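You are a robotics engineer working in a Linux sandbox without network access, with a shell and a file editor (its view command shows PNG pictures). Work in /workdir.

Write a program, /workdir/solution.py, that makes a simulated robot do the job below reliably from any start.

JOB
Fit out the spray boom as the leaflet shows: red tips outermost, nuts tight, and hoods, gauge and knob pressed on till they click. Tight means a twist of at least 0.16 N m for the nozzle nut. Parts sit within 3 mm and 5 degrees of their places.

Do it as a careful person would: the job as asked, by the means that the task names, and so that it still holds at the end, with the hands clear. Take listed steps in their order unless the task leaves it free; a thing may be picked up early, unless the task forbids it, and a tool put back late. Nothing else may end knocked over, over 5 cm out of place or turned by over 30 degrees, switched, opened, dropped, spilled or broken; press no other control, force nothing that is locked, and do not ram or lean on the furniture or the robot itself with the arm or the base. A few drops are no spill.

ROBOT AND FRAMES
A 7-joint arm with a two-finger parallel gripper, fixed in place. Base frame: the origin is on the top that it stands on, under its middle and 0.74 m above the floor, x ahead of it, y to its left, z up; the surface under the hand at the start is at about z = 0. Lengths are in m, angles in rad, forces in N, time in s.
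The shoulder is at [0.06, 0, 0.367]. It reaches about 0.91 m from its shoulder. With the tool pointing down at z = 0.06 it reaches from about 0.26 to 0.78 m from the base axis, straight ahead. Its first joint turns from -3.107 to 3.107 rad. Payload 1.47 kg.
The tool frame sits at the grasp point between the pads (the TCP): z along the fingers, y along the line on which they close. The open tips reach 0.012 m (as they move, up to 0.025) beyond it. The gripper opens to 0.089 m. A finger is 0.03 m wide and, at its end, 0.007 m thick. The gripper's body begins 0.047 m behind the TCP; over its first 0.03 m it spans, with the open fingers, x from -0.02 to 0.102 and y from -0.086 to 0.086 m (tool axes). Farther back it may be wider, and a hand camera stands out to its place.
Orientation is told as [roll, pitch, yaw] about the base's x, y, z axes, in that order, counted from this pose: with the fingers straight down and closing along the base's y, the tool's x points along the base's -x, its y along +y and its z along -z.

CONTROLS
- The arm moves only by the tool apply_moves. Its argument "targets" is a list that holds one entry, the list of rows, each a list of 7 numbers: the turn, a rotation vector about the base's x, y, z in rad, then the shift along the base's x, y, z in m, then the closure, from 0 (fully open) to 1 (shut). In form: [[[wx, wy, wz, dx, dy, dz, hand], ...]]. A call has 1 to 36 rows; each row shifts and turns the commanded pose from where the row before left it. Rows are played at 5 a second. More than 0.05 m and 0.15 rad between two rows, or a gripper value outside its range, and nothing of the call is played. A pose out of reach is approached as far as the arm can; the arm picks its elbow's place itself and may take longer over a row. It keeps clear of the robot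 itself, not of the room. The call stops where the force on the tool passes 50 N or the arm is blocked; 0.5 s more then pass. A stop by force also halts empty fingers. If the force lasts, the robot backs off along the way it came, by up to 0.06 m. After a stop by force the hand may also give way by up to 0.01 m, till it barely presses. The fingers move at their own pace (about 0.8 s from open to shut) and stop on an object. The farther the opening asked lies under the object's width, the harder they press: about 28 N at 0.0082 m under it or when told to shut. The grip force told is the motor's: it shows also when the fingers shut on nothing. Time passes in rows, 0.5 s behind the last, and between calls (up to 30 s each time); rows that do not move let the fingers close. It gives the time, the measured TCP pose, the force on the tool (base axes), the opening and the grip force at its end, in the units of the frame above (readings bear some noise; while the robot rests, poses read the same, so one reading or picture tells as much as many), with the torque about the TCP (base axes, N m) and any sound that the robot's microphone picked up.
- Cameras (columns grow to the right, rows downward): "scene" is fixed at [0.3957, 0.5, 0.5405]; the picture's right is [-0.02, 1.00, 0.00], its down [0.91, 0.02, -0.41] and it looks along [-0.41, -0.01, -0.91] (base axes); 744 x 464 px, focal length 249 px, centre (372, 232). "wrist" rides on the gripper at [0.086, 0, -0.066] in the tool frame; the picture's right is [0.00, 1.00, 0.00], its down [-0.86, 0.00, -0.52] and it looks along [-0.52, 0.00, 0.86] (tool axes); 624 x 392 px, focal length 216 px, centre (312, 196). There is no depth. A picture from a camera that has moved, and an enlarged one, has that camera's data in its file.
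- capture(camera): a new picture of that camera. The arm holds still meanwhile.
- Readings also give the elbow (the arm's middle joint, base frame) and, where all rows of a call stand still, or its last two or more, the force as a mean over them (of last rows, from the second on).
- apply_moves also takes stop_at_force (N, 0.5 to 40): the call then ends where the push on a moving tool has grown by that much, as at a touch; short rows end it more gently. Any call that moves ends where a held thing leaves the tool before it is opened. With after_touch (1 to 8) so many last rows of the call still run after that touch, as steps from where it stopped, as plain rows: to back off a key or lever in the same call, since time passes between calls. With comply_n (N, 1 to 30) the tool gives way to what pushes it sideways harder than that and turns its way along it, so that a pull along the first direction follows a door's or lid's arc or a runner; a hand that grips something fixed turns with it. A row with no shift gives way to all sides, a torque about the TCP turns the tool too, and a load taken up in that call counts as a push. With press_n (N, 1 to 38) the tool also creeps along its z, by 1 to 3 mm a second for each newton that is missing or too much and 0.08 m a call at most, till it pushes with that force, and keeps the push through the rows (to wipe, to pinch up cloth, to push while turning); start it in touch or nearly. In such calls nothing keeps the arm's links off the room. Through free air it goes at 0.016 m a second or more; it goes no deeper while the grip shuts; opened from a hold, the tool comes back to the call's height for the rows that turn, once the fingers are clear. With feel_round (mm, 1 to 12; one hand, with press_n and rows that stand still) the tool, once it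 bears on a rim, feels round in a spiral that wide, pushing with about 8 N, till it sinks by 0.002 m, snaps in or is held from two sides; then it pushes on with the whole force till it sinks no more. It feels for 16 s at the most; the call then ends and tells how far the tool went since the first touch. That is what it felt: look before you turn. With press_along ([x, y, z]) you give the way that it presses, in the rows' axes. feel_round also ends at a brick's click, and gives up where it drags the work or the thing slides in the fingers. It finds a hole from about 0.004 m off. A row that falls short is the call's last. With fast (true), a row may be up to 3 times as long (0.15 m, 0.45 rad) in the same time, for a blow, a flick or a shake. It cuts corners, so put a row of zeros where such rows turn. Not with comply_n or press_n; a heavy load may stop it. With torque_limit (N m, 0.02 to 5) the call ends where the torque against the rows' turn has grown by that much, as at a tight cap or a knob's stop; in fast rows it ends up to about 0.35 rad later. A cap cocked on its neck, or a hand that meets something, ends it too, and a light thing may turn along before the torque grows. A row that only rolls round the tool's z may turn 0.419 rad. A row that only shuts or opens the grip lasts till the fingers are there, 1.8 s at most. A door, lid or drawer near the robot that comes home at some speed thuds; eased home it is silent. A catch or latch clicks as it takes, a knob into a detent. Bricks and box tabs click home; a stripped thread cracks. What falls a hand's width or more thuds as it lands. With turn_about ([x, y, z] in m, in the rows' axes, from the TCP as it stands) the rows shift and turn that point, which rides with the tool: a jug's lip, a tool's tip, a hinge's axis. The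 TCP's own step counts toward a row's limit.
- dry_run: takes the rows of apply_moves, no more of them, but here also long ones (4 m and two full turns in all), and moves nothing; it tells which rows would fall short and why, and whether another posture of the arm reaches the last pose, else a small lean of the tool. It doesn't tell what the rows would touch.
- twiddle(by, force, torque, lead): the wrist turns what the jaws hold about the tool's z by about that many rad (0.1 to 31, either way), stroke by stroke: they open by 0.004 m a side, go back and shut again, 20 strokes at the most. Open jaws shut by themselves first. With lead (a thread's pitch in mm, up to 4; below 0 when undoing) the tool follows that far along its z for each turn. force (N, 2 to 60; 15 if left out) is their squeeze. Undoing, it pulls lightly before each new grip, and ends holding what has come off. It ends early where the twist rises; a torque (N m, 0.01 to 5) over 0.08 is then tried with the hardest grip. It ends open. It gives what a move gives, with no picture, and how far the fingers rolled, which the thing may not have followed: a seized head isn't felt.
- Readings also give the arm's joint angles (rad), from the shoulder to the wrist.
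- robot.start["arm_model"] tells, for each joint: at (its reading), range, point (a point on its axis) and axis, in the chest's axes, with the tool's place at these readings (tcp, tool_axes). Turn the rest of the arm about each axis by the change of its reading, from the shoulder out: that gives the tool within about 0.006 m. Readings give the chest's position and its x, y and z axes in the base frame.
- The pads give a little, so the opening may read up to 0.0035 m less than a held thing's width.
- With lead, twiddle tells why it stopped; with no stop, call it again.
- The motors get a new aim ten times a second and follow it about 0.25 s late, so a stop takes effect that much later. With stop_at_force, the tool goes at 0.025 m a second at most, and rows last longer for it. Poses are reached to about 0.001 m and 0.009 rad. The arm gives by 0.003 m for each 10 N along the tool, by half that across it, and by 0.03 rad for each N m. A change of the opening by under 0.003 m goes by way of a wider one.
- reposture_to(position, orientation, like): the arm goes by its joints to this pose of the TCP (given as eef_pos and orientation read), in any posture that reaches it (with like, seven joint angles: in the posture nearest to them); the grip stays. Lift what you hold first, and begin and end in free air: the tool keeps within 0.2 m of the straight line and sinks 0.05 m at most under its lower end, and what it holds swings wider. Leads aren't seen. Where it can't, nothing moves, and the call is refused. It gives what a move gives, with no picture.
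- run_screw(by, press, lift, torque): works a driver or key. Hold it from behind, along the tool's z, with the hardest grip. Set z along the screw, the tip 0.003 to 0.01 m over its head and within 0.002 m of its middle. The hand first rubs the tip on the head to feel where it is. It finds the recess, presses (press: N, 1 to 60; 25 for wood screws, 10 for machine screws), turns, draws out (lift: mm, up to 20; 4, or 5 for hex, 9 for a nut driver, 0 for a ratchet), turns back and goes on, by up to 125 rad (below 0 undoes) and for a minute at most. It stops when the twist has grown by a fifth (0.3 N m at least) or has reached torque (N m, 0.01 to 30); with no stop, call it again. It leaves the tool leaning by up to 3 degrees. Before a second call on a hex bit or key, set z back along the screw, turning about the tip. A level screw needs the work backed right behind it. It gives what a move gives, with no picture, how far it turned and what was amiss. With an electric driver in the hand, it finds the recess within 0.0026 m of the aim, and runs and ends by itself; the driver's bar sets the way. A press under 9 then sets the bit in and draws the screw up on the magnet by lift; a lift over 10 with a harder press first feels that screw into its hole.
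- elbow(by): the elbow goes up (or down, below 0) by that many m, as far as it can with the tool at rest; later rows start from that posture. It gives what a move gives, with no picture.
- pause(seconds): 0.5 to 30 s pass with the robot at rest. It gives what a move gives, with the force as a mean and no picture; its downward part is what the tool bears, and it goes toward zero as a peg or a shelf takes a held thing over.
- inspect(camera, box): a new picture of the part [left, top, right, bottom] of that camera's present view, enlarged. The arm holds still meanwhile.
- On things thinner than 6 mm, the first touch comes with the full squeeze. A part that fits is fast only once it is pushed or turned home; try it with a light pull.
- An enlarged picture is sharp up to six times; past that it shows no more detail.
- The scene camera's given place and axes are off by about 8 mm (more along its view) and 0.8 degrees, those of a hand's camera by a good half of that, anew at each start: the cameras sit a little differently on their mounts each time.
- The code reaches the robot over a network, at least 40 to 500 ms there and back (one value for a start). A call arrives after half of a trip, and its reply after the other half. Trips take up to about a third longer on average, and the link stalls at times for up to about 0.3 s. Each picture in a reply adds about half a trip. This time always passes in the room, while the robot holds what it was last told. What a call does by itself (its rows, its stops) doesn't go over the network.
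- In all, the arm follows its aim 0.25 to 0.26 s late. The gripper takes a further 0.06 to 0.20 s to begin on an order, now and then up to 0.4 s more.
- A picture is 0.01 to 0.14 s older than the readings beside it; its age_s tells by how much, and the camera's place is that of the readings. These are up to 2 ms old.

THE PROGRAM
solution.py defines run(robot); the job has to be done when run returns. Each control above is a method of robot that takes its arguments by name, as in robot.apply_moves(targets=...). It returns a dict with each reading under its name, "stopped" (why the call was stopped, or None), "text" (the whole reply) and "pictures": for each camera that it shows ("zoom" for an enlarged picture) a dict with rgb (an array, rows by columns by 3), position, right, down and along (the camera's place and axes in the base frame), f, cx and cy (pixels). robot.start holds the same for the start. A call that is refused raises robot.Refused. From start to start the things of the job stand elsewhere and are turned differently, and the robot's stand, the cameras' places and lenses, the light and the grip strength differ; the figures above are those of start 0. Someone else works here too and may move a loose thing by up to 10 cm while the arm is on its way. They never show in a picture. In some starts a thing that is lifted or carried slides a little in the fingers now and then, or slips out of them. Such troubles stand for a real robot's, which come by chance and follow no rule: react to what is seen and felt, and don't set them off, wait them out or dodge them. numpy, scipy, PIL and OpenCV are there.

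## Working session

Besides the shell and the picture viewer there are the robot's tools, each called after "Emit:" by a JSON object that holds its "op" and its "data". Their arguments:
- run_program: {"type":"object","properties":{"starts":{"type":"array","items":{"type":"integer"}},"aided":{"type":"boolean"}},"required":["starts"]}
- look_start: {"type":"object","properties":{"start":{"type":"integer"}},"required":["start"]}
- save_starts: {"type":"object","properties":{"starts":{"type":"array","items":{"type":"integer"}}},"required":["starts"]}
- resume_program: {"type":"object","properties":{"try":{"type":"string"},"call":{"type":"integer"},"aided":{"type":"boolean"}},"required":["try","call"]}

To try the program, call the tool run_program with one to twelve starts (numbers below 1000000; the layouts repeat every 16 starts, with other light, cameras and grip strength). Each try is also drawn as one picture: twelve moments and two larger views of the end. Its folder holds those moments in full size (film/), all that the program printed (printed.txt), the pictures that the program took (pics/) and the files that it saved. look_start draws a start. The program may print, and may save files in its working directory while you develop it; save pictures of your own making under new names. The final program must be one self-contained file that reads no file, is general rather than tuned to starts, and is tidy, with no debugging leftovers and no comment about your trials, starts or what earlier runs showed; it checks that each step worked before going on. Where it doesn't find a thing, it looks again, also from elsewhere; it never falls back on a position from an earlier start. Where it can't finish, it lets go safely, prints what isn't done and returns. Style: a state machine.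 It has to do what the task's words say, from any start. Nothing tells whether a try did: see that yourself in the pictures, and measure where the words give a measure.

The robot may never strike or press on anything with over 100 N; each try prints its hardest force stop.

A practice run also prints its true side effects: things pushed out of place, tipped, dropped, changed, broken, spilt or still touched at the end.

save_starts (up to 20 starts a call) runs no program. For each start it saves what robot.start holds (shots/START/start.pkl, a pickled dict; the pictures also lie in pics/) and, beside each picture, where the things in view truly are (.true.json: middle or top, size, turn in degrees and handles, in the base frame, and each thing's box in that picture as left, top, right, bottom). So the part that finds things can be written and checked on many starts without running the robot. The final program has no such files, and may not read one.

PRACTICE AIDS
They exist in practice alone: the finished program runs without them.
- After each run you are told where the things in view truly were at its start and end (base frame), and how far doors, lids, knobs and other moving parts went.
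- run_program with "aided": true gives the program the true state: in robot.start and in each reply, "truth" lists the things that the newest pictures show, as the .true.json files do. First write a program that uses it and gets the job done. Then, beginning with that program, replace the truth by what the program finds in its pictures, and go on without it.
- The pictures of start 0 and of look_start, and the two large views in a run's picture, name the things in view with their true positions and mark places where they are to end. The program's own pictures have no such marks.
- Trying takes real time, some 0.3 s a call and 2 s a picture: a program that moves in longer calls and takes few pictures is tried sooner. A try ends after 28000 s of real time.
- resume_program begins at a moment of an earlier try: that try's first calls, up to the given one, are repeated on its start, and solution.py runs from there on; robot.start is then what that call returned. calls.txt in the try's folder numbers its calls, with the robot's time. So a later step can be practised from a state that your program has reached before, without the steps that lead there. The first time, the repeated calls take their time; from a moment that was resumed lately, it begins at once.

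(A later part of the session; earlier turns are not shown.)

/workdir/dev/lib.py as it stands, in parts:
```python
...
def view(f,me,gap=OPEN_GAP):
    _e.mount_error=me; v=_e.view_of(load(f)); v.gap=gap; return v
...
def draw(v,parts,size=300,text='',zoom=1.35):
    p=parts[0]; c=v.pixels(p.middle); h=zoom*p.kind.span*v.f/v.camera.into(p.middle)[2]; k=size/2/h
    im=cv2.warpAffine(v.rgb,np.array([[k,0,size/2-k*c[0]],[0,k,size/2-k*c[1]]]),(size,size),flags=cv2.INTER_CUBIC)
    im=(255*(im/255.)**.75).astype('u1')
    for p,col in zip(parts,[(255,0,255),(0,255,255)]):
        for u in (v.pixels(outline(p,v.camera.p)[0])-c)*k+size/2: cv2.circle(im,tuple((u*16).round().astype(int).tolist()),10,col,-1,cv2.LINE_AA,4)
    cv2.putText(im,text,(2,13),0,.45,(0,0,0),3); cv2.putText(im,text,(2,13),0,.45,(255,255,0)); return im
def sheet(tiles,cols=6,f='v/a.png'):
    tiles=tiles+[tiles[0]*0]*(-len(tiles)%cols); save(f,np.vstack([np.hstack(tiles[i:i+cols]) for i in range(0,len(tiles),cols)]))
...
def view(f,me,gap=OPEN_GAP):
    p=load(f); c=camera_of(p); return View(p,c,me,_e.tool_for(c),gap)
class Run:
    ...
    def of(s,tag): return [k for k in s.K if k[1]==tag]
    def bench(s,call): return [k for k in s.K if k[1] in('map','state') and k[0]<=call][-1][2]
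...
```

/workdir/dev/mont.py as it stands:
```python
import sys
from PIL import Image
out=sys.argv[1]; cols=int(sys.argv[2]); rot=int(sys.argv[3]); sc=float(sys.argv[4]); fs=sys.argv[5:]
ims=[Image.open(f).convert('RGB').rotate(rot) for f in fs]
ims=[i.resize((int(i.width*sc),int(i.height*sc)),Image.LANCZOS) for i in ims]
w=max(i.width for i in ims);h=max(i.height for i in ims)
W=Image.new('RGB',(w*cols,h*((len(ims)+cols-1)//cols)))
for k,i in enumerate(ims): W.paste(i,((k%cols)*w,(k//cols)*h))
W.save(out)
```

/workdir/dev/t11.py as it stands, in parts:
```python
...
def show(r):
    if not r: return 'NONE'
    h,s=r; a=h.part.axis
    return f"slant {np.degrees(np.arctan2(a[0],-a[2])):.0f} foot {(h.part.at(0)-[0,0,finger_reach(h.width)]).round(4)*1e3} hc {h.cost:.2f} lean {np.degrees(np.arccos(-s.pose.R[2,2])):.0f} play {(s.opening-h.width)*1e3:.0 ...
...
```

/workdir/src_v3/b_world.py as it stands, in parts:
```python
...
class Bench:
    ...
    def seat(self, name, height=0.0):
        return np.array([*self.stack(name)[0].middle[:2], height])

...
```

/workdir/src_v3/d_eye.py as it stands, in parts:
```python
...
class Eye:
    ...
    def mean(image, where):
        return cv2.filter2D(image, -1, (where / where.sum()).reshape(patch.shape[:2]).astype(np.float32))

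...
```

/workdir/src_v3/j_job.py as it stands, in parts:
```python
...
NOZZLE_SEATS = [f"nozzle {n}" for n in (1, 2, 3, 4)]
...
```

```bash
cd /workdir && cat > dev/lg.sh <<'E'
#!/bin/bash
# lg.sh run from to [exclude-regex]
awk -v a=$2 -v b=$3 '{n=substr($1,2)+0} n>=a&&n<=b' /workdir/runs/$1/log.txt | grep -Ev "${4:-^$}" | sed -E 's/^\[([0-9]+) [0-9]+\]/\1/; s/ +/ /g' | cut -c1-${W:-170}
E
chmod +x dev/lg.sh; dev/lg.sh 025_start131 469 485; echo; dev/lg.sh 025_start134 338 402 'search|seat|# plan| plan red'
```

```text
469 fit nut 2 [ 0.0882 -0.1504 0.0105] 0.8618 err [ 0.2 -0.4 -0.5] tilt 0/0
469 == plan
469 plan nut 0.0956
469 PLAN nut -> nozzle 1 tilt 0->0 slant 0 foot [0. 0. 6.] hc 0.05 lean 0 play 12 cost 0.05
469 == approach
474 fit nut 1 [ 0.3393 -0.3409 0.0105] 0.8962 err [-0.7 0.1 -0.5] tilt 0/0
475 == pick
481 pick miss [-0.5284 0.0212 -0.0723]
482 gap 0.0275 0.028 [-0.6284 0.0212 -0.0723]
483 TROUBLE Unable('the part has slipped out of the fingers') [ 0.3386 -0.341 0.0817] 0.0212
483 == recover
485 == choose
485 STEP nut ['nozzle 1', 'nozzle 4'] 3
485 == examine
485 == plan
485 plan nut 0.4018
485 PLAN nut -> nozzle 4 tilt 0->0 slant 0 foot [6. 0. 6.] hc 0.29 lean 0 play 12 cost 0.11
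485 == approach

338 fit red tip 2 [ 0.3748 -0.0246 0.01 ] 0.7674 err [-0.2 -0.6 -0. ] tilt 0/0
338 == plan
338 PLAN red tip -> nozzle 1 tilt 0->0 slant -18 foot [ 3.8 0. 10.2] hc 0.82 lean 18 play 12 cost 0.44
338 == approach
343 fit red tip 1 [0.2052 0.0436 0.01 ] 0.8179 err [ 0.2 -0.4 0. ] tilt 0/0
344 == pick
347 pick miss [-0.5035 -0.1393 0.1774]
348 gap 0.0117 0.012 [-0.4035 -0.1393 0.2774]
350 > apply_moves stopped in row 5: the held thing left the tool; the commanded pose is now the measured one None
350 TROUBLE Unable('the part has slipped out of the fingers') [0.2236 0.0483 0.0834] 0.0043
350 == recover
353 == choose
353 STEP red tip ['nozzle 1', 'nozzle 4'] 3
356 == examine
363 fit red tip 2 [0.2039 0.0211 0.01 ] 0.3437 err [-2.1 -3.9 2. ] tilt 0/104
363 fit red tip 2 [0.206 0.025 0.0077] 0.6288 err [-0. -0. -0.3] tilt 103/104
363 == plan
363 PLAN red tip -> nozzle 1 tilt 103->0 slant -42 foot [-2.8 0. 10.1] hc 1.90 lean 61 play 12 cost 6.02
363 == approach
366 refused [-1.293 0.785 1.695 1.965 2.346 -1.381 2.283] [-2.1075 1.6308 0.9905 2.2742 2.3001 -1.0963 1.3697] it found no way there; nothing moved
368 refused [-1.695 1.19 1.326 2.115 2.34 -1.225 1.81 ] [-2.1075 1.6308 0.9905 2.2742 2.3001 -1.0963 1.3697] it found no way there; nothing moved
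370 refused [-1.874 1.363 1.127 2.189 2.363 -1.127 1.546] [-2.1075 1.6308 0.9905 2.2742 2.3001 -1.0963 1.3697] it found no way there; nothing moved
374 fit red tip 1 [0.206 0.0251 0.0077] 0.7408 err [ 0. 0.1 -0.3] tilt 102/104
375 == pick
383 pick miss [ 1.7182 -5.397 1.1156]
384 gap 0.0046 0.012 [ 1.7182 -5.297 1.0156]
384 TROUBLE Unable('the part is not between the fingers') [0.2064 0.0004 0.0305] 0.0046
384 == recover
387 == choose
387 STEP red tip ['nozzle 1', 'nozzle 4'] 5
387 == examine
395 fit red tip 2 [0.2039 0.0221 0.01 ] 0.3861 err [-1.1 -3.9 2. ] tilt 0/104
395 fit red tip 2 [0.205 0.0261 0.0077] 0.6529 err [ 0. 0.1 -0.3] tilt 106/104
402 fit blue tip 2 [0.4053 0.0053 0.01 ] 0.7904 err [0.3 0.3 0. ] tilt 0/0
402 == plan
402 PLAN red tip -> nozzle 4 tilt 0->0 slant 0 foot [11. 0. 9.3] hc 0.97 lean 0 play 12 cost 0.07
402 == approach
```

```bash
cd /workdir && dev/lg.sh 025_start128 124 170 'search|==| plan '; echo;  dev/lg.sh 025_start128 195 320 'search|==| plan |foot'; echo; dev/lg.sh 025_start140 401 640 'search|==| plan |foot|seat|pick miss'
```

```text
124 TESTDROP strainer [-0.0434 0.3475 0.1229]
125 > apply_moves None thud
126 TROUBLE Unable('test drop') [0.2872 0.6277 0.1224] 0.0076
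129 STEP strainer ['nozzle 1', 'nozzle 2', 'nozzle 3', 'nozzle 4'] 3
139 fit strainer 2 [0.2672 0.6499 0.0125] 0.3536 err [ 5.2 -0.1 5.5] tilt 0/84
139 fit strainer 2 [0.2625 0.6495 0.0071] 0.5953 err [ 0.5 -0.5 0.1] tilt 82/84
139 PLAN strainer -> nozzle 4 tilt 82->0 slant 72 foot [-21.5 0. 4.5] hc 0.03 lean 10 play 12 cost 0.50
144 fit strainer 1 [0.2611 0.65 0.0072] 0.6401 err [-0.9 -0. 0.2] tilt 83/84
147 pick miss [-0.0989 0.2524 0.357 ]
148 gap 0.0152 0.016 [-0.0989 0.2524 0.257 ]
155 HELD true-guess (tool) [-0.8 -0. 0.4] tilt 2
155 in hand [ 1.5606 0.3437 -2.1968] 0.6968 err [-0.6 -1.4 3.1] tilt 1/2
155 fit post 1 [0.3281 0.4896 0.054 ] 0.464 
155 seat nozzle 4 [-2.1811 -0.2174 0. ]
156 foot 0.074 0.0742 [-0.2926 0.005 ] [-0.9, 0.4, -0.5]
157 foot 0.07 0.0702 [-0.4926 -0.395 ] [0.5, 0.8, -0.6]
158 foot 0.0635 0.0626 [-0.2926 -0.495 ] [0.2, -0.5, -0.7]
159 foot 0.045 0.061 [-0.1926 -0.195 ] [-0.4, 0.6, 1.0]
160 foot 0.07 0.0707 [-0.9926 1.005 ] [0.0, -0.6, -0.1]
161 foot 0.0635 0.0684 [0.2074 0.505 ] [-0.2, -0.2, -0.2]
162 foot 0.07 0.0702 [-0.3926 -0.695 ] [0.0, -1.1, 1.1]
163 foot 0.0635 0.0639 [-0.0926 -0.395 ] [0.0, 0.6, 0.7]
164 foot 0.045 0.0612 [ 0.5074 -0.895 ] [-0.1, 0.9, 0.6]
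165 foot 0.07 0.0691 [0.8074 0.805 ] [-1.4, -1.6, 1.0]
166 foot 0.0635 0.067 [0.3074 0.305 ] [0.5, -0.8, 0.5]
167 foot 0.07 0.0704 [-1.4926 -0.095 ] [0.6, -0.1, -0.1]
168 foot 0.0635 0.0635 [-0.8926 -0.195 ] [0.1, 0.2, 0.0]
169 foot 0.045 0.0612 [-0.7926 -0.295 ] [-0.2, 0.5, 0.4]
170 foot 0.07 0.0697 [ 1.7074 -1.195 ] [-0.1, 1.0, 0.0]

203 STEP strainer ['nozzle 1', 'nozzle 2', 'nozzle 3', 'nozzle 4'] 5
210 fit strainer 2 [0.1254 0.5801 0.0125] 0.3868 err [ 2.4 -0.9 5.5] tilt 0/84
210 fit strainer 2 [0.1241 0.5807 0.0101] 0.492 err [ 1.1 -0.3 3.1] tilt 62/84
215 fit strainer 1 [0.1243 0.581 0.0101] 0.5578 err [ 1.3 -0. 3.1] tilt 63/84
220 pick miss [-0.267 -0.3694 -0.255 ]
221 gap 0.0154 0.016 [-0.267 -0.3694 -0.255 ]
227 HELD true-guess (tool) [1.8 0.3 3.3] tilt 22
227 !! held off strainer [1.8 0.3 3.3] 22
227 in hand [1.3851 0.1305 2.4688] 0.5306 err [-0.5 -0.7 0.3] tilt 0/22
227 fit post 1 [0.3302 0.4886 0.054 ] 0.4945 
227 seat nozzle 4 [-0.0194 -1.1923 0. ]
233 > apply_moves stopped in row 3: the held thing left the tool; the commanded pose is now the measured one None
233 TROUBLE Unable('the part has slipped out of the fingers') [0.3219 0.4747 0.1089] 0.0075
235 STEP strainer ['nozzle 1', 'nozzle 2', 'nozzle 3', 'nozzle 4'] 7
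241 fit strainer 2 [0.3288 0.4895 0.0589] 0.0013 err [-106.2 -76.5 45.9] tilt 0/0
241 fit strainer 2 [0.3286 0.4925 0.0604] 0.0014 err [-106.4 -73.5 47.4] tilt 16/0
241 !! forget strainer [0.33 0.489 0.068]
241 !! not seated strainer
241 STEP strainer ['nozzle 1', 'nozzle 2', 'nozzle 3', 'nozzle 4'] 8
260 fit strainer 2 [0.3543 0.6902 0.0125] 0.293 err [-3.7 -2.8 5.5] tilt 0/84
260 fit strainer 2 [0.358 0.6923 0.0068] 0.5776 err [-0. -0.7 -0.2] tilt 83/84
267 fit nut 2 [0.407 0.6819 0.0105] 0.8497 err [-0. -0.1 -0.5] tilt 0/0
274 fit strainer 2 [0.3657 0.6965 0.0125] 0.3121 err [7.7 3.5 5.5] tilt 0/84
274 fit strainer 2 [0.3581 0.6925 0.0069] 0.5943 err [ 0.1 -0.5 -0.1] tilt 82/84
281 fit strainer 2 [0.3516 0.6894 0.0125] 0.362 err [-6.4 -3.6 5.5] tilt 0/84
281 fit strainer 2 [0.3542 0.6905 0.0063] 0.6049 err [-3.8 -2.5 -0.7] tilt 85/84
281 STEP strainer ['nozzle 1', 'nozzle 2', 'nozzle 3', 'nozzle 4'] 9
288 fit strainer 2 [0.355 0.6905 0.0125] 0.3283 err [-3. -2.5 5.5] tilt 0/84
288 fit strainer 2 [0.3581 0.6923 0.0073] 0.6227 err [ 0.1 -0.7 0.3] tilt 82/84
293 fit strainer 1 [0.3543 0.6906 0.0063] 0.7229 err [-3.7 -2.4 -0.7] tilt 85/84
298 pick miss [-0.1637 0.0664 -0.6185]
299 gap 0.0156 0.016 [-0.0637 0.1664 -0.4185]
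306 HELD true-guess (tool) [4. 0.5 0.3] tilt 11
306 !! held off strainer [4. 0.5 0.3] 11
306 in hand [0.1433 0.4111 6.1305] 0.6131 err [ 4.6 -3.1 -4.5] tilt 13/11
306 fit post 1 [0.3312 0.4887 0.054 ] 0.6829 
306 seat nozzle 4 [ 0.9785 0.0587 -0. ]

401 fit strainer 2 [0.5265 0.0804 0.0125] 0.2891 err [ 2.5 1.4 -35.5] tilt 0/0
401 fit strainer 2 [0.5266 0.0789 0.0502] 0.5187 err [ 2.6 -0.1 2.2] tilt 17/0
406 fit strainer 1 [0.5857 0.075 0.0125] 0.5324 err [-0.3 -0. -0.5] tilt 0/0
409 gap 0.0073 0.016 [-0.1013 -0.0816 -0.1913]
409 TROUBLE Unable('the part is not between the fingers') [0.5856 0.0749 0.0434] 0.0073
411 STEP strainer ['nozzle 1'] 3
414 !! forget strainer [0.586 0.075 0.013]
420 fit strainer 1 [ 0.2572 -0.1536 0.0185] 0.5251 err [ 0.2 0.4 -1.5] tilt 111/107
430 gap 0.0159 0.016 [-0.2157 0.1786 -0.2861]
434 refused [ 1.538 1.166 -1.974 2.672 -2.339 -0.614 -2.704] [-1.0269 0.5193 -0.0003 1.9111 -0.0048 1.6537 -0.0041] it found no way there; nothing moved
440 HELD true-guess (tool) [0.9 2.3 0.2] tilt 22
440 !! held off strainer [0.9 2.3 0.2] 22
440 in hand [ 2.3517 3.9229 -3.4229] 0.4165 err [ 0.6 -4. 1. ] tilt 12/22
440 fit post 1 [ 0.2113 -0.2537 0.054 ] 0.5842 
473 TROUBLE Unable('the part does not go in') [ 0.2225 -0.2747 0.0927] 0.0159
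484 STEP strainer ['nozzle 1'] 5
492 fit strainer 2 [0.6732 0.0331 0.0125] 0.5666 err [ 0.2 0.1 -0.5] tilt 0/0
492 fit strainer 2 [0.673 0.033 0.0131] 0.6159 err [-0. 0. 0.1] tilt 1/0
499 fit strainer 2 [ 0.0218 -0.448 0.0125] 0.3153 err [ 0.8 -0. 5.5] tilt 0/84
499 fit strainer 2 [ 0.0213 -0.4481 0.0068] 0.6649 err [ 0.3 -0.1 -0.2] tilt 83/84
505 fit strainer 1 [0.6734 0.0335 0.0132] 0.635 err [0.4 0.5 0.2] tilt 1/0
509 gap 0.0162 0.016 [-0.0967 -0.2665 0.5122]
515 HELD true-guess (tool) [-0.3 -1. 0.8] tilt 1
515 in hand [-0.7665 -0.0596 0.3756] 0.6757 err [-0.8 -0.4 0.4] tilt 2/1
515 fit post 1 [ 0.2119 -0.2544 0.054 ] 0.7621 
522 fit strainer 1 [ 0.2142 -0.2577 0.0603] 0.5843 err [ 2.2 -2.7 0.3] tilt 0/0
522 judge [ 2.2498 -3.3343 -19.1996] 0.3098
528 fit strainer 2 [ 0.2124 -0.2552 0.0593] 0.4785 err [ 0.4 -0.2 -0.7] tilt 0/0
528 fit strainer 2 [ 0.2135 -0.2572 0.0605] 0.5159 err [ 1.5 -2.2 0.5] tilt 18/0
528 !! forget strainer [ 0.214 -0.258 0.06 ]
528 STEP strainer ['nozzle 1'] 6
533 fit strainer 1 [ 0.0209 -0.4481 0.0069] 0.6673 err [-0.1 -0.1 -0.1] tilt 83/84
537 gap 0.0152 0.016 [-0.408 -0.3581 0.3297]
539 refused [-1.669 0.387 -0.028 2.402 0.264 0.312 1.946] [-1.4682 0.7593 0.295 1.6411 0.1311 2.0911 -2.8439] it found no way there; nothing moved
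545 HELD true-guess (tool) [-0.3 0.3 -0.5] tilt 1
545 in hand [-0.5533 -0.0941 1.2112] 0.7489 err [-0.6 1.4 -0.6] tilt 1/1
545 fit post 1 [ 0.2128 -0.2558 0.054 ] 0.4507 
578 TROUBLE Unable('the part does not go in') [ 0.2149 -0.2761 0.1103] 0.0152
580 refused [-1.492 0.958 0.328 1.583 0.058 1.965 -2.834] [-1.7385 0.2788 0.0169 2.3816 0.1386 0.4641 1.7535] it found no way there; nothing moved
589 STEP strainer ['nozzle 1'] 8
596 fit strainer 2 [ 0.0254 -0.4478 0.0125] 0.3579 err [ 4.4 -1.8 5.5] tilt 0/84
596 fit strainer 2 [ 0.0199 -0.4453 0.0086] 0.634 err [-1.1 0.7 1.6] tilt 82/84
601 fit strainer 1 [ 0.0218 -0.4463 0.0086] 0.6282 err [ 0.8 -0.3 1.6] tilt 82/84
602 !! changed strainer False
602 STEP strainer ['nozzle 1'] 9
609 fit strainer 2 [ 0.0286 -0.4496 0.0125] 0.4148 err [ 7.6 -3.6 5.5] tilt 0/84
609 fit strainer 2 [ 0.0213 -0.4461 0.007 ] 0.6854 err [ 0.3 -0.1 -0. ] tilt 79/84
616 fit strainer 2 [ 0.0256 -0.4466 0.0125] 0.3275 err [ 4.6 -0.6 5.5] tilt 0/84
616 fit strainer 2 [ 0.0215 -0.4458 0.0061] 0.6216 err [ 0.5 0.2 -0.9] tilt 83/84
621 fit strainer 1 [ 0.0213 -0.446 0.007 ] 0.6218 err [ 0.3 0. -0. ] tilt 79/84
625 gap 0.0153 0.016 [ 0.0688 -0.2789 0.0892]
632 HELD true-guess (tool) [-0.3 0.2 0.6] tilt 5
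632 !! held off strainer [-0.3 0.2 0.6] 5
632 in hand [-0.9677 -0.18 1.2601] 0.5619 err [0.2 0.9 0.3] tilt 1/5
632 fit post 1 [ 0.2119 -0.2504 0.054 ] 0.4732 
```

```bash
cd /workdir && cat > dev/show.py <<'E'
from lib import *
# show.py run:call[:call..] ...  draws the last fit made at each call
tiles=[]
for a in sys.argv[1:]:
    d,*calls=a.split(':'); r=Run('runs/'+(d if '_' in d else '025_start'+d))
    for c in calls:
        k=[k for k in r.K if k[1] in('fit','held') and k[0]==int(c.rstrip('h')) and (k[1]=='held')==c.endswith('h')][-1]
        for n in k[3]: tiles.append(draw(r.view(n),[k[2]],250,f"{d[-3:]}:{c} {k[4]:.2f}",zoom=1.7))
sheet(tiles,6)
E
python dev/show.py 128:139:210:281:293:155h:155:306h:227h 140:222:401:406:420:440h:522:528:545
```

```text
(no output)
```

View /workdir/v/a.png

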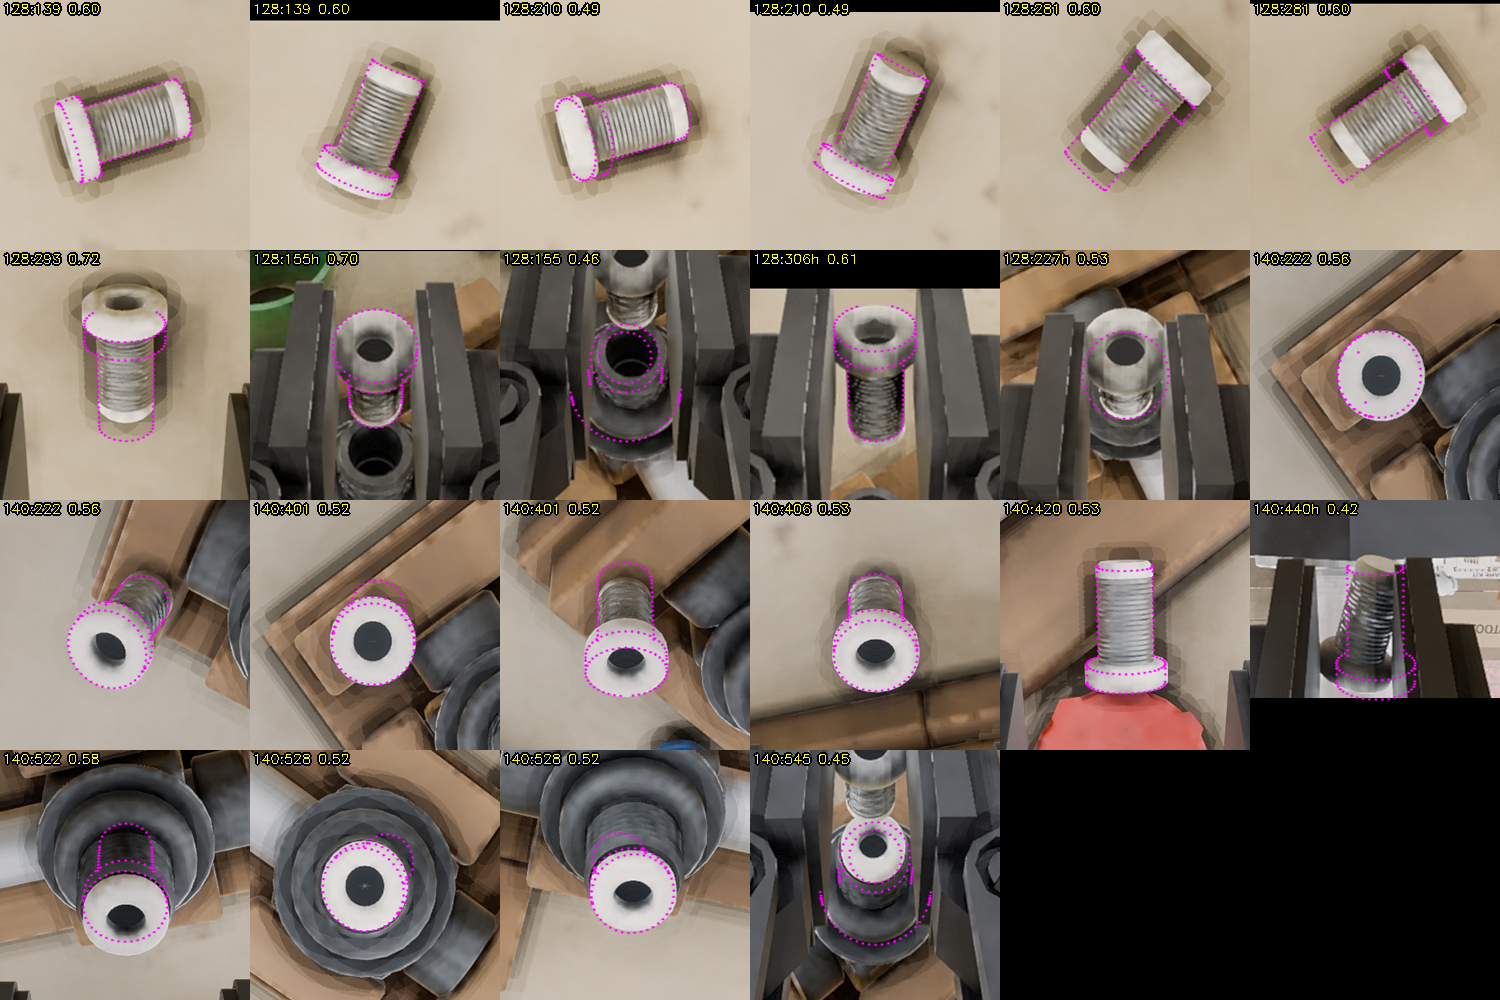

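```bash
cd /workdir && export W=130; dev/lg.sh 025_start128 666 810 'search|==| plan |foot|pick miss|refused' | cut -c1-130 | grep -v 'fit post'; dev/lg.sh 025_start128 940 966 'search|==| plan |pick miss'; echo; dev/lg.sh 025_start130 790 815 'search|==| plan |pick miss'; grep -n 'seat nozzle' runs/025_start130/log.txt | sed -E 's/ +/ /g; s/^[0-9]+:\[([0-9]+) [0-9]+\] seat nozzle/\1/; s/ -?0\. \]/]/' | tr '\n' ';' | cut -c1-1500
```

```text
666 fit blue tip 2 [ 0.6057 -0.1373 0.01 ] 0.3012 err [5.7 4.7 2. ] tilt 0/104
666 fit blue tip 2 [ 0.6006 -0.1425 0.0078] 0.6405 err [ 0.6 -0.5 -0.2] tilt 103/104
672 fit blue tip 1 [ 0.6001 -0.142 0.0077] 0.6527 err [ 0.1 -0. -0.3] tilt 103/104
682 gap 0.0116 0.012 [-0.0813 -0.6318 -0.1437]
689 HELD true-guess (tool) [-0.3 -0.4 0.9] tilt 3
689 in hand [ 3.503 -0.3548 -2.7004] 0.579 err [4.1 2.9 0.1] tilt 1/3
689 fit strainer 1 [0.3309 0.2088 0.0595] 0.2615 err [ 0.9 -0.2 -0.5] tilt 0/0
689 seat nozzle 2 [-0.4455 0.8181 -0. ]
722 TROUBLE Unable('the part does not go in') [0.3475 0.2188 0.097 ] 0.0116
727 HELD true-guess (tool) [-3.4 -0.2 3.1] tilt 3
727 !! held off blue tip [-3.4 -0.2 3.1] 3
727 in hand [-1.574 -0.4791 1.5538] 0.5927 err [ 0.9 1.8 -0.1] tilt 3/3
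727 fit strainer 1 [0.3335 0.2052 0.0595] 0.1785 err [ 3.5 -4.8 -0.5] tilt 0/0
727 seat nozzle 2 [ 2.1485 -2.7822 0. ]
760 TROUBLE Unable('the part does not go in') [0.342 0.2263 0.0969] 0.0116
771 STEP blue tip ['nozzle 2', 'nozzle 3'] 8
779 fit blue tip 2 [ 0.6577 -0.0876 0.01 ] 0.2981 err [-0.3 -4.6 3. ] tilt 0/104
779 fit blue tip 2 [ 0.658 -0.0828 0.0067] 0.6373 err [-0. 0.2 -0.3] tilt 104/104
785 fit blue tip 1 [ 0.6584 -0.0828 0.0067] 0.6584 err [ 0.4 0.2 -0.3] tilt 103/104
789 gap 0.0115 0.012 [-0.2215 0.2917 -0.4719]
796 HELD true-guess (tool) [ 1.3 0.2 -0.9] tilt 2
796 in hand [ 1.4792 -0.204 -0.4534] 0.784 err [-0.4 0.3 -0.4] tilt 1/2
796 fit strainer 1 [0.3308 0.2091 0.0595] 0.4851 err [ 0.8 -0.9 -0.5] tilt 0/0
796 seat nozzle 2 [-0.4811 1.0844 0. ]
803 fit blue tip 1 [0.3317 0.2091 0.0773] 0.7573 err [0.7 0.1 0.3] tilt 1/0
803 judge [ 0.7437 -0.1161 -4.7018] 0.7363
809 proud 0.0849 [0.6, -0.3, 0.4]
810 STEP blue tip ['nozzle 3'] 1
940 fit hood 2 [ 0.2883 -0.0827 0.0248] 0.8649 err [-0.7 0.3 -0.2] tilt 0/0
940 PLAN nut -> nozzle 2 tilt 0->0 slant 0 foot [0. 0. 6.] hc 0.05 lean 0 play 12 cost 0.00
945 fit nut 1 [ 0.3363 -0.1344 0.0105] 0.671 err [-0.7 -0.4 -0.5] tilt 0/180
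949 gap 0.0273 0.028 [-0.6957 0.514 -0.4723]
954 HELD true-guess (tool) [ 0.9 -0.4 0. ] tilt 180
954 !! held off nut [ 0.9 -0.4 0. ] 180
954 in hand [-0.087 0.2985 0.3094] 0.6272 err [-0.5 -1.3 -0.3] tilt 1/180
954 fit blue tip 1 [0.3299 0.2081 0.0767] 0.7423 err [-0.1 0.1 -0.3] tilt 0/0
954 seat nozzle 2 [-0.9183 -0.9992 -0.0001]
955 foot 0.0937 0.0931 [-1.8273 -0.3938] [0.2, 0.1, -0.5]
956 foot 0.07 0.0747 [-0.1273 -0.5938] [-1.0, 0.6, 0.6]
957 foot 0.0635 0.0747 [ 0.3727 -0.1938] [-0.1, 0.1, 0.3]
958 foot 0.07 0.0748 [0.6727 0.0062] [-0.1, 0.2, -0.8]
959 foot 0.0635 0.0748 [0.6727 0.0062] [-0.4, 0.3, 0.3]
960 foot 0.07 0.0748 [ 0.7727 -0.3938] [-1.3, 0.7, -0.1]
961 foot 0.0635 0.0747 [ 0.3727 -0.5938] [-0.6, 0.8, 0.8]
962 foot 0.07 0.0747 [ 0.2727 -0.5938] [0.3, 0.8, -0.3]
963 foot 0.0635 0.0747 [ 0.6727 -0.1938] [-1.3, 0.1, 0.2]
964 foot 0.07 0.0747 [ 0.6727 -0.0938] [-1.4, -0.8, 0.0]
965 foot 0.0635 0.0747 [ 0.6727 -0.0938] [-0.4, -0.1, -0.2]
966 foot 0.07 0.0747 [ 0.6727 -0.0938] [0.5, -0.8, -0.3]

790 STEP nut ['nozzle 3'] 1
790 PLAN nut -> nozzle 3 tilt 0->0 slant 0 foot [0. 0. 6.] hc 0.05 lean 0 play 12 cost 0.04
795 fit nut 1 [0.4362 0.4211 0.0105] 0.7034 err [-0.8 0.1 -0.5] tilt 0/180
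800 gap 0.0273 0.028 [-0.0568 0.5661 0.1273]
805 HELD true-guess (tool) [-0.2 0.2 -0.1] tilt 180
805 !! held off nut [-0.2 0.2 -0.1] 180
805 in hand [-0.7966 2.6726 0.5851] 0.4979 err [ 1.1 -2.3 -0.7] tilt 0/180
805 fit blue tip 1 [0.4799 0.0845 0.0767] 0.6661 err [-0.1 0.5 -0.3] tilt 0/0
805 seat nozzle 3 [-1.2441 -0.2448 -0.0001]
806 foot 0.0937 0.0935 [ 0.2817 -0.6208] [-0.5, -0.6, -0.9]
807 foot 0.07 0.0746 [ 0.9817 -0.1208] [0.0, 0.5, 0.2]
808 foot 0.0635 0.0746 [ 0.0817 -0.7208] [-0.2, 0.7, 0.3]
809 foot 0.07 0.0746 [ 0.2817 -0.0208] [0.0, 0.2, 0.6]
810 foot 0.0635 0.0746 [ 0.5817 -0.0208] [0.4, 0.3, 0.6]
811 foot 0.07 0.0746 [ 0.7817 -0.0208] [-0.7, 0.2, -0.1]
812 foot 0.0635 0.0746 [ 0.7817 -0.0208] [-0.9, -0.4, 0.1]
813 foot 0.07 0.0745 [ 0.0817 -0.1208] [-0.5, 0.3, 0.1]
814 foot 0.0635 0.0747 [0.1817 0.7792] [0.8, -0.6, 0.7]
815 foot 0.07 0.0747 [0.1817 0.7792] [-0.6, 0.6, 0.3]
49 1 [ 0.1868 -0.0112 0.001 ];55 2 [0.1001 0.1801 0.0002];61 3 [0.1276 0.2533 0.0001];67 4 [0.1091 0.1484 0.0002];158 3 [ 0.1423 -0.2243];229 4 [ 0.4636 -0.0328];258 2 [ 0.053 -0.1871 -0.0001];285 1 [-0.1737 -0.0017 -0.0001];411 1 [ 0.8864 -0.8467];442 4 [-0.0823 1.066];554 3 [ 0.1189 -0.0886];582 2 [0.7139 0.0068];665 1 [ 0.8025 -0.4502 -0.0001];731 2 [ 0.3909 0.5064];766 4 [-1.573 -0.3237 -0.0001];805 3 [-1.2441 -0.2448 -0.0001];867 3 [-0.052 0.6159 -0.0001];929 3 [ 0.5931 -0.5765];991 3 [ 0.5905 -0.1947 -0.0001];1054 3 [ 0.0621 -0.1768];1155 4 [0.5843 0.7365 0.0001];1234 1 [-3.8178 2.2527 -0.0001];1256 2 [ 0.2459 1.0013];
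```

```bash
cd /workdir && export W=130; dev/lg.sh 025_start128 1585 1680 'search|==| plan |foot|pick miss|refused' ; echo; dev/lg.sh 025_start131 780 854 'search|==| plan |foot|pick miss|refused'; echo; grep -h -B2 -A3 'force' runs/025_start130/log.txt | cut -c1-220 | head -12;  dev/lg.sh 025_start135 789 809 'search|==| plan |foot|pick miss'; dev/lg.sh 025_start130 471 483 'search|==| plan |foot|pick miss'
```

```text
1589 fit gauge 2 [0.2743 0.1662 0.03 ] 0.2875 
1589 fit gauge 2 [0.2729 0.1711 0.0208] 0.4937 
1594 fit gauge 1 [0.2715 0.1732 0.0208] 0.5661 
1598 gap 0.0415 0.0416 [-0.4359 0.14 -0.0918]
1609 in hand [ 4.7995 -0.4452 -2.6297] 0.5285 
1609 fit post 1 [0.3293 0.2782 0.0487] 0.5197 
1609 seat tee [-0.6536 -1.3988 -0. ]
1627 !! nudges gauge 7
1630 fit gauge 1 [0.3263 0.2813 0.0646] 0.0564 
1636 fit gauge 2 [0.3327 0.2797 0.0681] 0.1004 
1636 fit gauge 2 [0.3354 0.2728 0.0647] 0.1536 
1636 !! forget gauge [0.329 0.277 0.065]
1636 !! not seated gauge
1636 STEP gauge ['tee'] 4

781 STEP knob ['tap'] 3
787 fit knob 2 [ 0.4856 -0.0185 0.0745] 0.3868 
787 fit knob 2 [ 0.4863 -0.0138 0.0869] 0.5086 
787 judge [ 0.2276 5.2971 12.8106] 16.7565
787 !! not seated knob
787 STEP knob ['tap'] 4
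792 fit knob 1 [ 0.487 -0.0101 0.0869] 0.1496 
793 !! changed knob False
793 STEP knob ['tap'] 5
796 !! forget knob [ 0.486 -0.014 0.087]
796 STEP knob ['tap'] 6
803 fit knob 2 [ 0.4468 -0.0003 0.022 ] 0.5495 
803 fit knob 2 [ 0.4484 -0.0012 0.0167] 0.6618 
803 TROUBLE Unable('no way to grip the part') [ 0.4267 -0.0145 0.1513] 0.0488
804 STEP knob ['tap'] 8
811 fit knob 2 [ 0.446 -0.0013 0.022 ] 0.5157 
811 fit knob 2 [0.4468 0.003 0.0247] 0.6468 
816 fit knob 1 [0.4474 0.004 0.0247] 0.5509 
822 gap 0.0341 0.0365 [ 0.2199 -1.0892 1.3744]
828 in hand [-4.9318 -0.2542 -0.4487] 0.4229 
828 fit post 1 [ 0.4878 -0.0216 0.0525] 0.4999 
828 seat tap [ 0.2035 -0.1437 -0. ]
835 fit knob 1 [ 0.4934 -0.0178 0.0631] 0.3787 
841 fit knob 2 [ 0.4916 -0.0218 0.068 ] 0.3382 
841 fit knob 2 [ 0.487 -0.0122 0.0673] 0.1157 
841 !! forget knob [ 0.49 -0.021 0.062]
841 !! not seated knob
841 STEP knob ['tap'] 9
854 fit knob 2 [ 0.545 -0.0549 0.01 ] 0.133 
854 fit knob 2 [ 0.5413 -0.0457 0.0182] 0.0101 
854 fit red tip 2 [ 0.5419 -0.0477 0.0389] 0.0 err [ -37.1 -231.7 -38.1] tilt 76/0
854 !! forget knob [ 0.549 -0.04 0.01 ]
854 !! GIVE UP knob

[314 438] foot 0.07 0.0694 [-1.4878  0.513 ] [0.7, 0.8, 0.3]
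[315 441] foot 0.0635 0.0626 [-1.8878  1.413 ] [1.1, -0.2, 0.2]
[316 444]   > apply_moves stopped in row 13: the force on the tool passed its limit at 50 N (the readings are from after the stop); the commanded pose is now the measured one None
[316 444] foot 0.045 0.0478 [-1.9878  0.813 ] [0.8, 1.3, 2.7]
[316 444] !! nudges strainer 9
[316 444] == release
789 fit knob 2 [ 0.253 -0.4767 0.01 ] 0.5867 
789 fit knob 2 [ 0.2524 -0.477 0.0101] 0.7479 
789 !! relocate knob 179 90
795 fit knob 1 [ 0.2516 -0.4767 0.0101] 0.7605 
799 > apply_moves stopped in row 1: the arm was blocked (forearm on something outside); the commanded pose is now the measured one
799 TROUBLE Unable('the arm did not get there (stopped in row 1: the arm was blocked (forearm on something outside); the commanded
802 STEP knob ['tap'] 6
809 fit knob 2 [ 0.2523 -0.4774 0.01 ] 0.5572 
809 fit knob 2 [ 0.2523 -0.4772 0.0101] 0.7492 
809 !! relocate knob 178 90
471 fit blue tip 2 [0.4875 0.1648 0.01 ] 0.7691 err [ 0.5 -0.2 0. ] tilt 0/0
473 refused [-0.031 0.972 0.101 2.81 -0.387 -1.515 -1.007] [-0.0186 0.8512 0.0032 2.9469 -0.4721 -1.548 -0.9778] it found no way t
474 TROUBLE Unable('the arm did not get there (None)') [0.3938 0.1137 0.1135] 0.0238
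476 STEP blue tip ['nozzle 2', 'nozzle 3'] 3
483 fit blue tip 2 [0.2594 0.1636 0.01 ] 0.8009 err [ 0.4 -0.4 -0. ] tilt 0/0
```

```bash
cd /workdir && grep -h -B7 -A2 'passed its limit' runs/017_start97/log.txt | cut -c1-150; dev/lg.sh 025_start130 277 290 '==| plan |pick miss'; python dev/show.py 128:1589:1609h:1636:689h:945 131:787:803:828h:841 130:805h:1234:285h 135:809; python dev/mont.py v/b.png 2 0 0.75 $(ls runs/025_start135/pics/*wrist.png | sort -t/ -k4 -n | tail -1) >/dev/null 2>&1
```

```text
277 fit strainer 1 [0.3222 0.2906 0.0115] 0.5545 err [ 2.2 1.6 -1.5] tilt 2/0
280 gap 0.0161 0.016 [-0.1153 -0.511 0.1921]
285 HELD true-guess (tool) [-2.3 -0.5 -0.9] tilt 1
285 !! held off strainer [-2.3 -0.5 -0.9] 1
285 in hand [-5.6939 0.2005 0.5608] 0.7494 err [-2.4 0.6 -1.5] tilt 5/1
285 fit post 1 [ 0.2827 -0.1132 0.054 ] 0.6792 
285 seat nozzle 1 [-0.1737 -0.0017 -0.0001]
286 foot 0.074 0.0739 [ 0.2122 -0.487 ] [0.0, -0.6, -0.9]
287 foot 0.07 0.0697 [0.2122 0.513 ] [0.1, -0.2, 0.0]
288 foot 0.0635 0.0653 [-0.4878 -0.287 ] [0.7, 0.8, -0.3]
289 foot 0.045 0.0651 [ 0.0122 -0.087 ] [-0.2, 0.5, -0.4]
290 foot 0.07 0.0707 [0.2122 0.813 ] [0.2, 0.5, 0.9]
```

View /workdir/v/a.png

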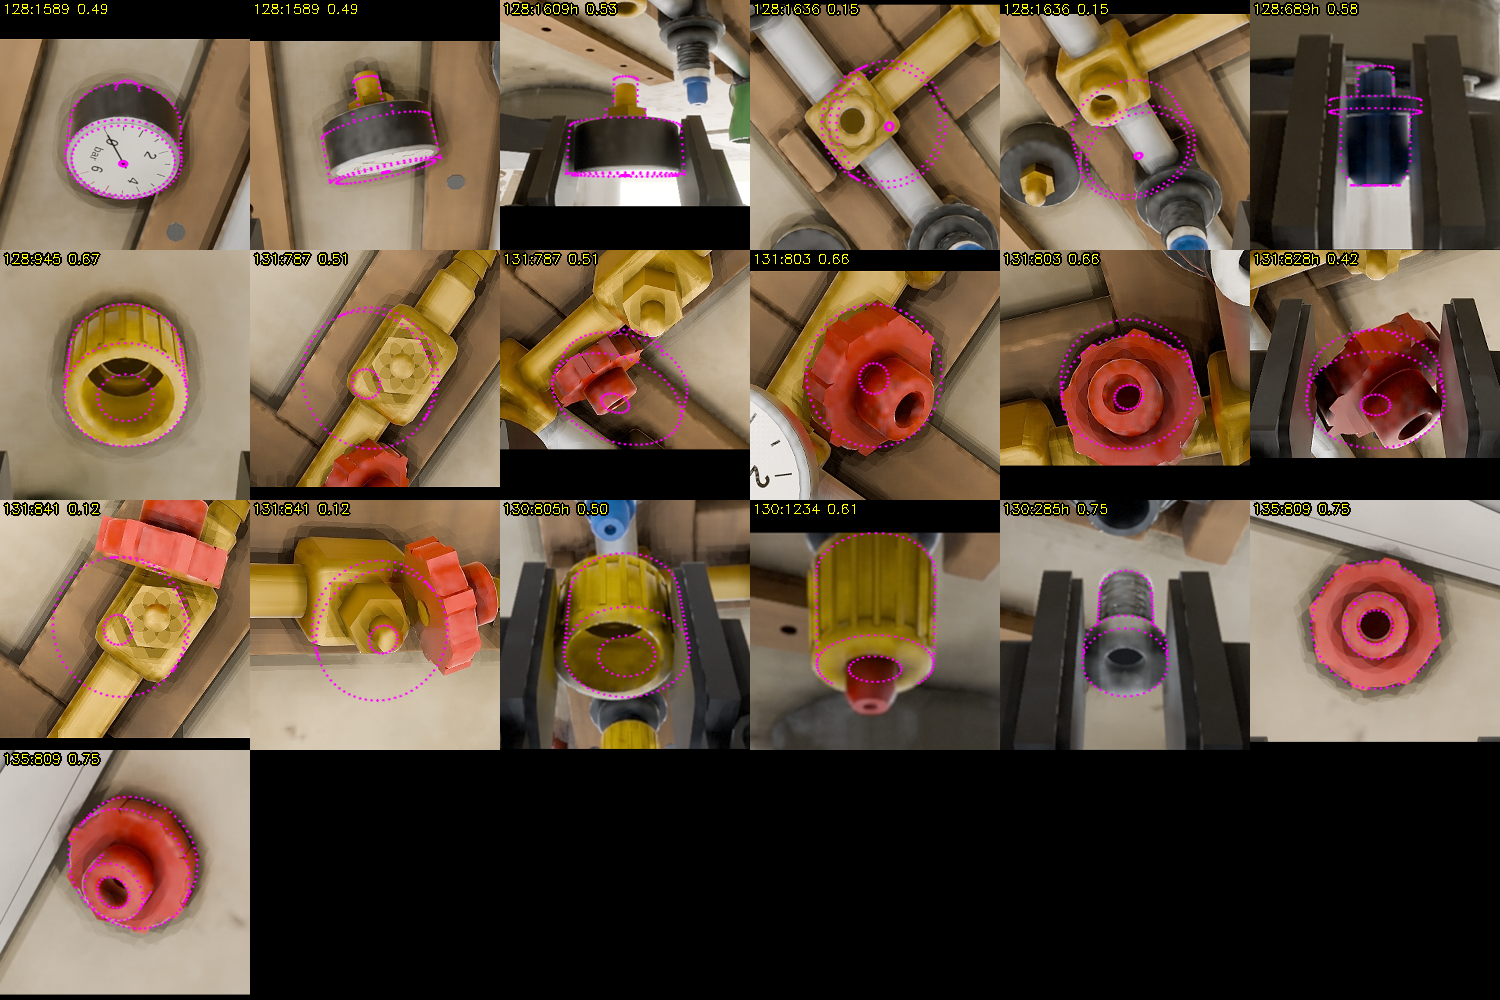

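```bash
cd /workdir && cat > dev/t43.py <<'E'
from lib import *
for d in sorted(glob.glob('runs/01[78]_*')+glob.glob('runs/025_*')):
    r=Run(d); E=[];E2=[];pipe=[]
    for k in r.of('pic'):
        t=k[6] or []; t=t.get('things',[]) if isinstance(t,dict) else t
        for x in t:
            if x['name']=='boom pipe' and 'centre' in x: pipe.append(x['centre'])
            if x['name']=='nozzle nut' and abs(x['centre'][2]-.0685)<.001:
                for B,L in ((r.B,E),(r.bench(k[0]),E2)):
                    L.append(min((((B.seat(s)-x['centre'])@r.B.boom.R)[:2] for s in NOZZLE_SEATS),key=np.linalg.norm)*1e3)
    if E: print(d[5:],'survey rms',np.sqrt(np.mean(np.square(E),0)).round(2),'mean',np.mean(E,0).round(2),'max',abs(np.array(E)).max().round(1),'| tracked',np.sqrt(np.mean(np.square(E2),0)).round(2),abs(np.array(E2)).max().round(1),'pipe',np.ptp(pipe,axis=0)*1e3 if pipe else '')
print([k[6] for k in r.of('pic')][30][:1] if 0 else t[0])
E
python dev/t43.py
```

```text
017_start100 survey rms [0.41 0.81] mean [0.12 0.64] max 1.2 | tracked [1.2  1.15] 3.1 pipe 
017_start101 survey rms [0.53 0.55] mean [ 0.11 -0.02] max 1.3 | tracked [0.57 0.58] 1.3 pipe 
017_start103 survey rms [0.53 0.75] mean [0.2  0.55] max 1.2 | tracked [1.81 1.23] 3.7 pipe 
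017_start107 survey rms [0.55 0.79] mean [-0.01 -0.11] max 1.4 | tracked [0.69 0.83] 1.6 pipe 
017_start110 survey rms [0.63 0.58] mean [0.53 0.13] max 1.3 | tracked [0.61 0.66] 1.6 pipe [1. 1. 0.]
017_start111 survey rms [0.46 0.57] mean [0.14 0.48] max 0.9 | tracked [0.7  0.62] 1.4 pipe 
017_start96 survey rms [0.59 0.6 ] mean [-0.16  0.36] max 1.1 | tracked [0.81 0.98] 1.5 pipe [1. 1. 0.]
017_start97 survey rms [0.57 0.74] mean [0.45 0.67] max 1.0 | tracked [1.   0.66] 1.6 pipe [1. 0. 0.]
017_start98 survey rms [0.7  0.62] mean [0.31 0.56] max 1.3 | tracked [0.99 1.19] 2.5 pipe 
017_start99 survey rms [0.34 0.29] mean [-0.04 -0.04] max 1.2 | tracked [0.9  1.31] 3.5 pipe 
018_start118 survey rms [0.41 0.51] mean [-0.01  0.45] max 1.4 | tracked [0.75 0.64] 1.5 pipe [1. 1. 0.]
018_start120 survey rms [0.33 0.82] mean [-0.04  0.79] max 1.1 | tracked [0.81 0.67] 1.4 pipe 
018_start121 survey rms [0.31 0.33] mean [0.01 0.13] max 0.5 | tracked [0.65 0.35] 1.1 pipe [1. 1. 0.]
025_start128 survey rms [0.82 0.88] mean [0.82 0.88] max 0.9 | tracked [0.94 0.32] 0.9 pipe 
025_start130 survey rms [0.66 0.64] mean [0.63 0.41] max 1.3 | tracked [1.01 0.85] 1.8 pipe 
025_start131 survey rms [0.79 0.43] mean [0.12 0.38] max 0.9 | tracked [0.52 0.26] 1.1 pipe 
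025_start134 survey rms [0.66 0.72] mean [0.51 0.44] max 1.4 | tracked [1.13 1.  ] 2.2 pipe [1. 1. 0.]
025_start135 survey rms [0.46 0.94] mean [ 0.01 -0.4 ] max 1.3 | tracked [0.71 1.1 ] 1.6 pipe 
025_start140 survey rms [0.36 0.95] mean [0.1  0.87] max 1.2 | tracked [0.59 0.64] 1.0 pipe [1. 1. 0.]
{'name': 'gauze strainer', 'centre': [0.311, -0.155, 0.059], 'size': [0.017, 0.017, 0.025], 'yaw': -10.0, 'tilt': 0, 'foot_top_z': [0.047, 0.072]}
```

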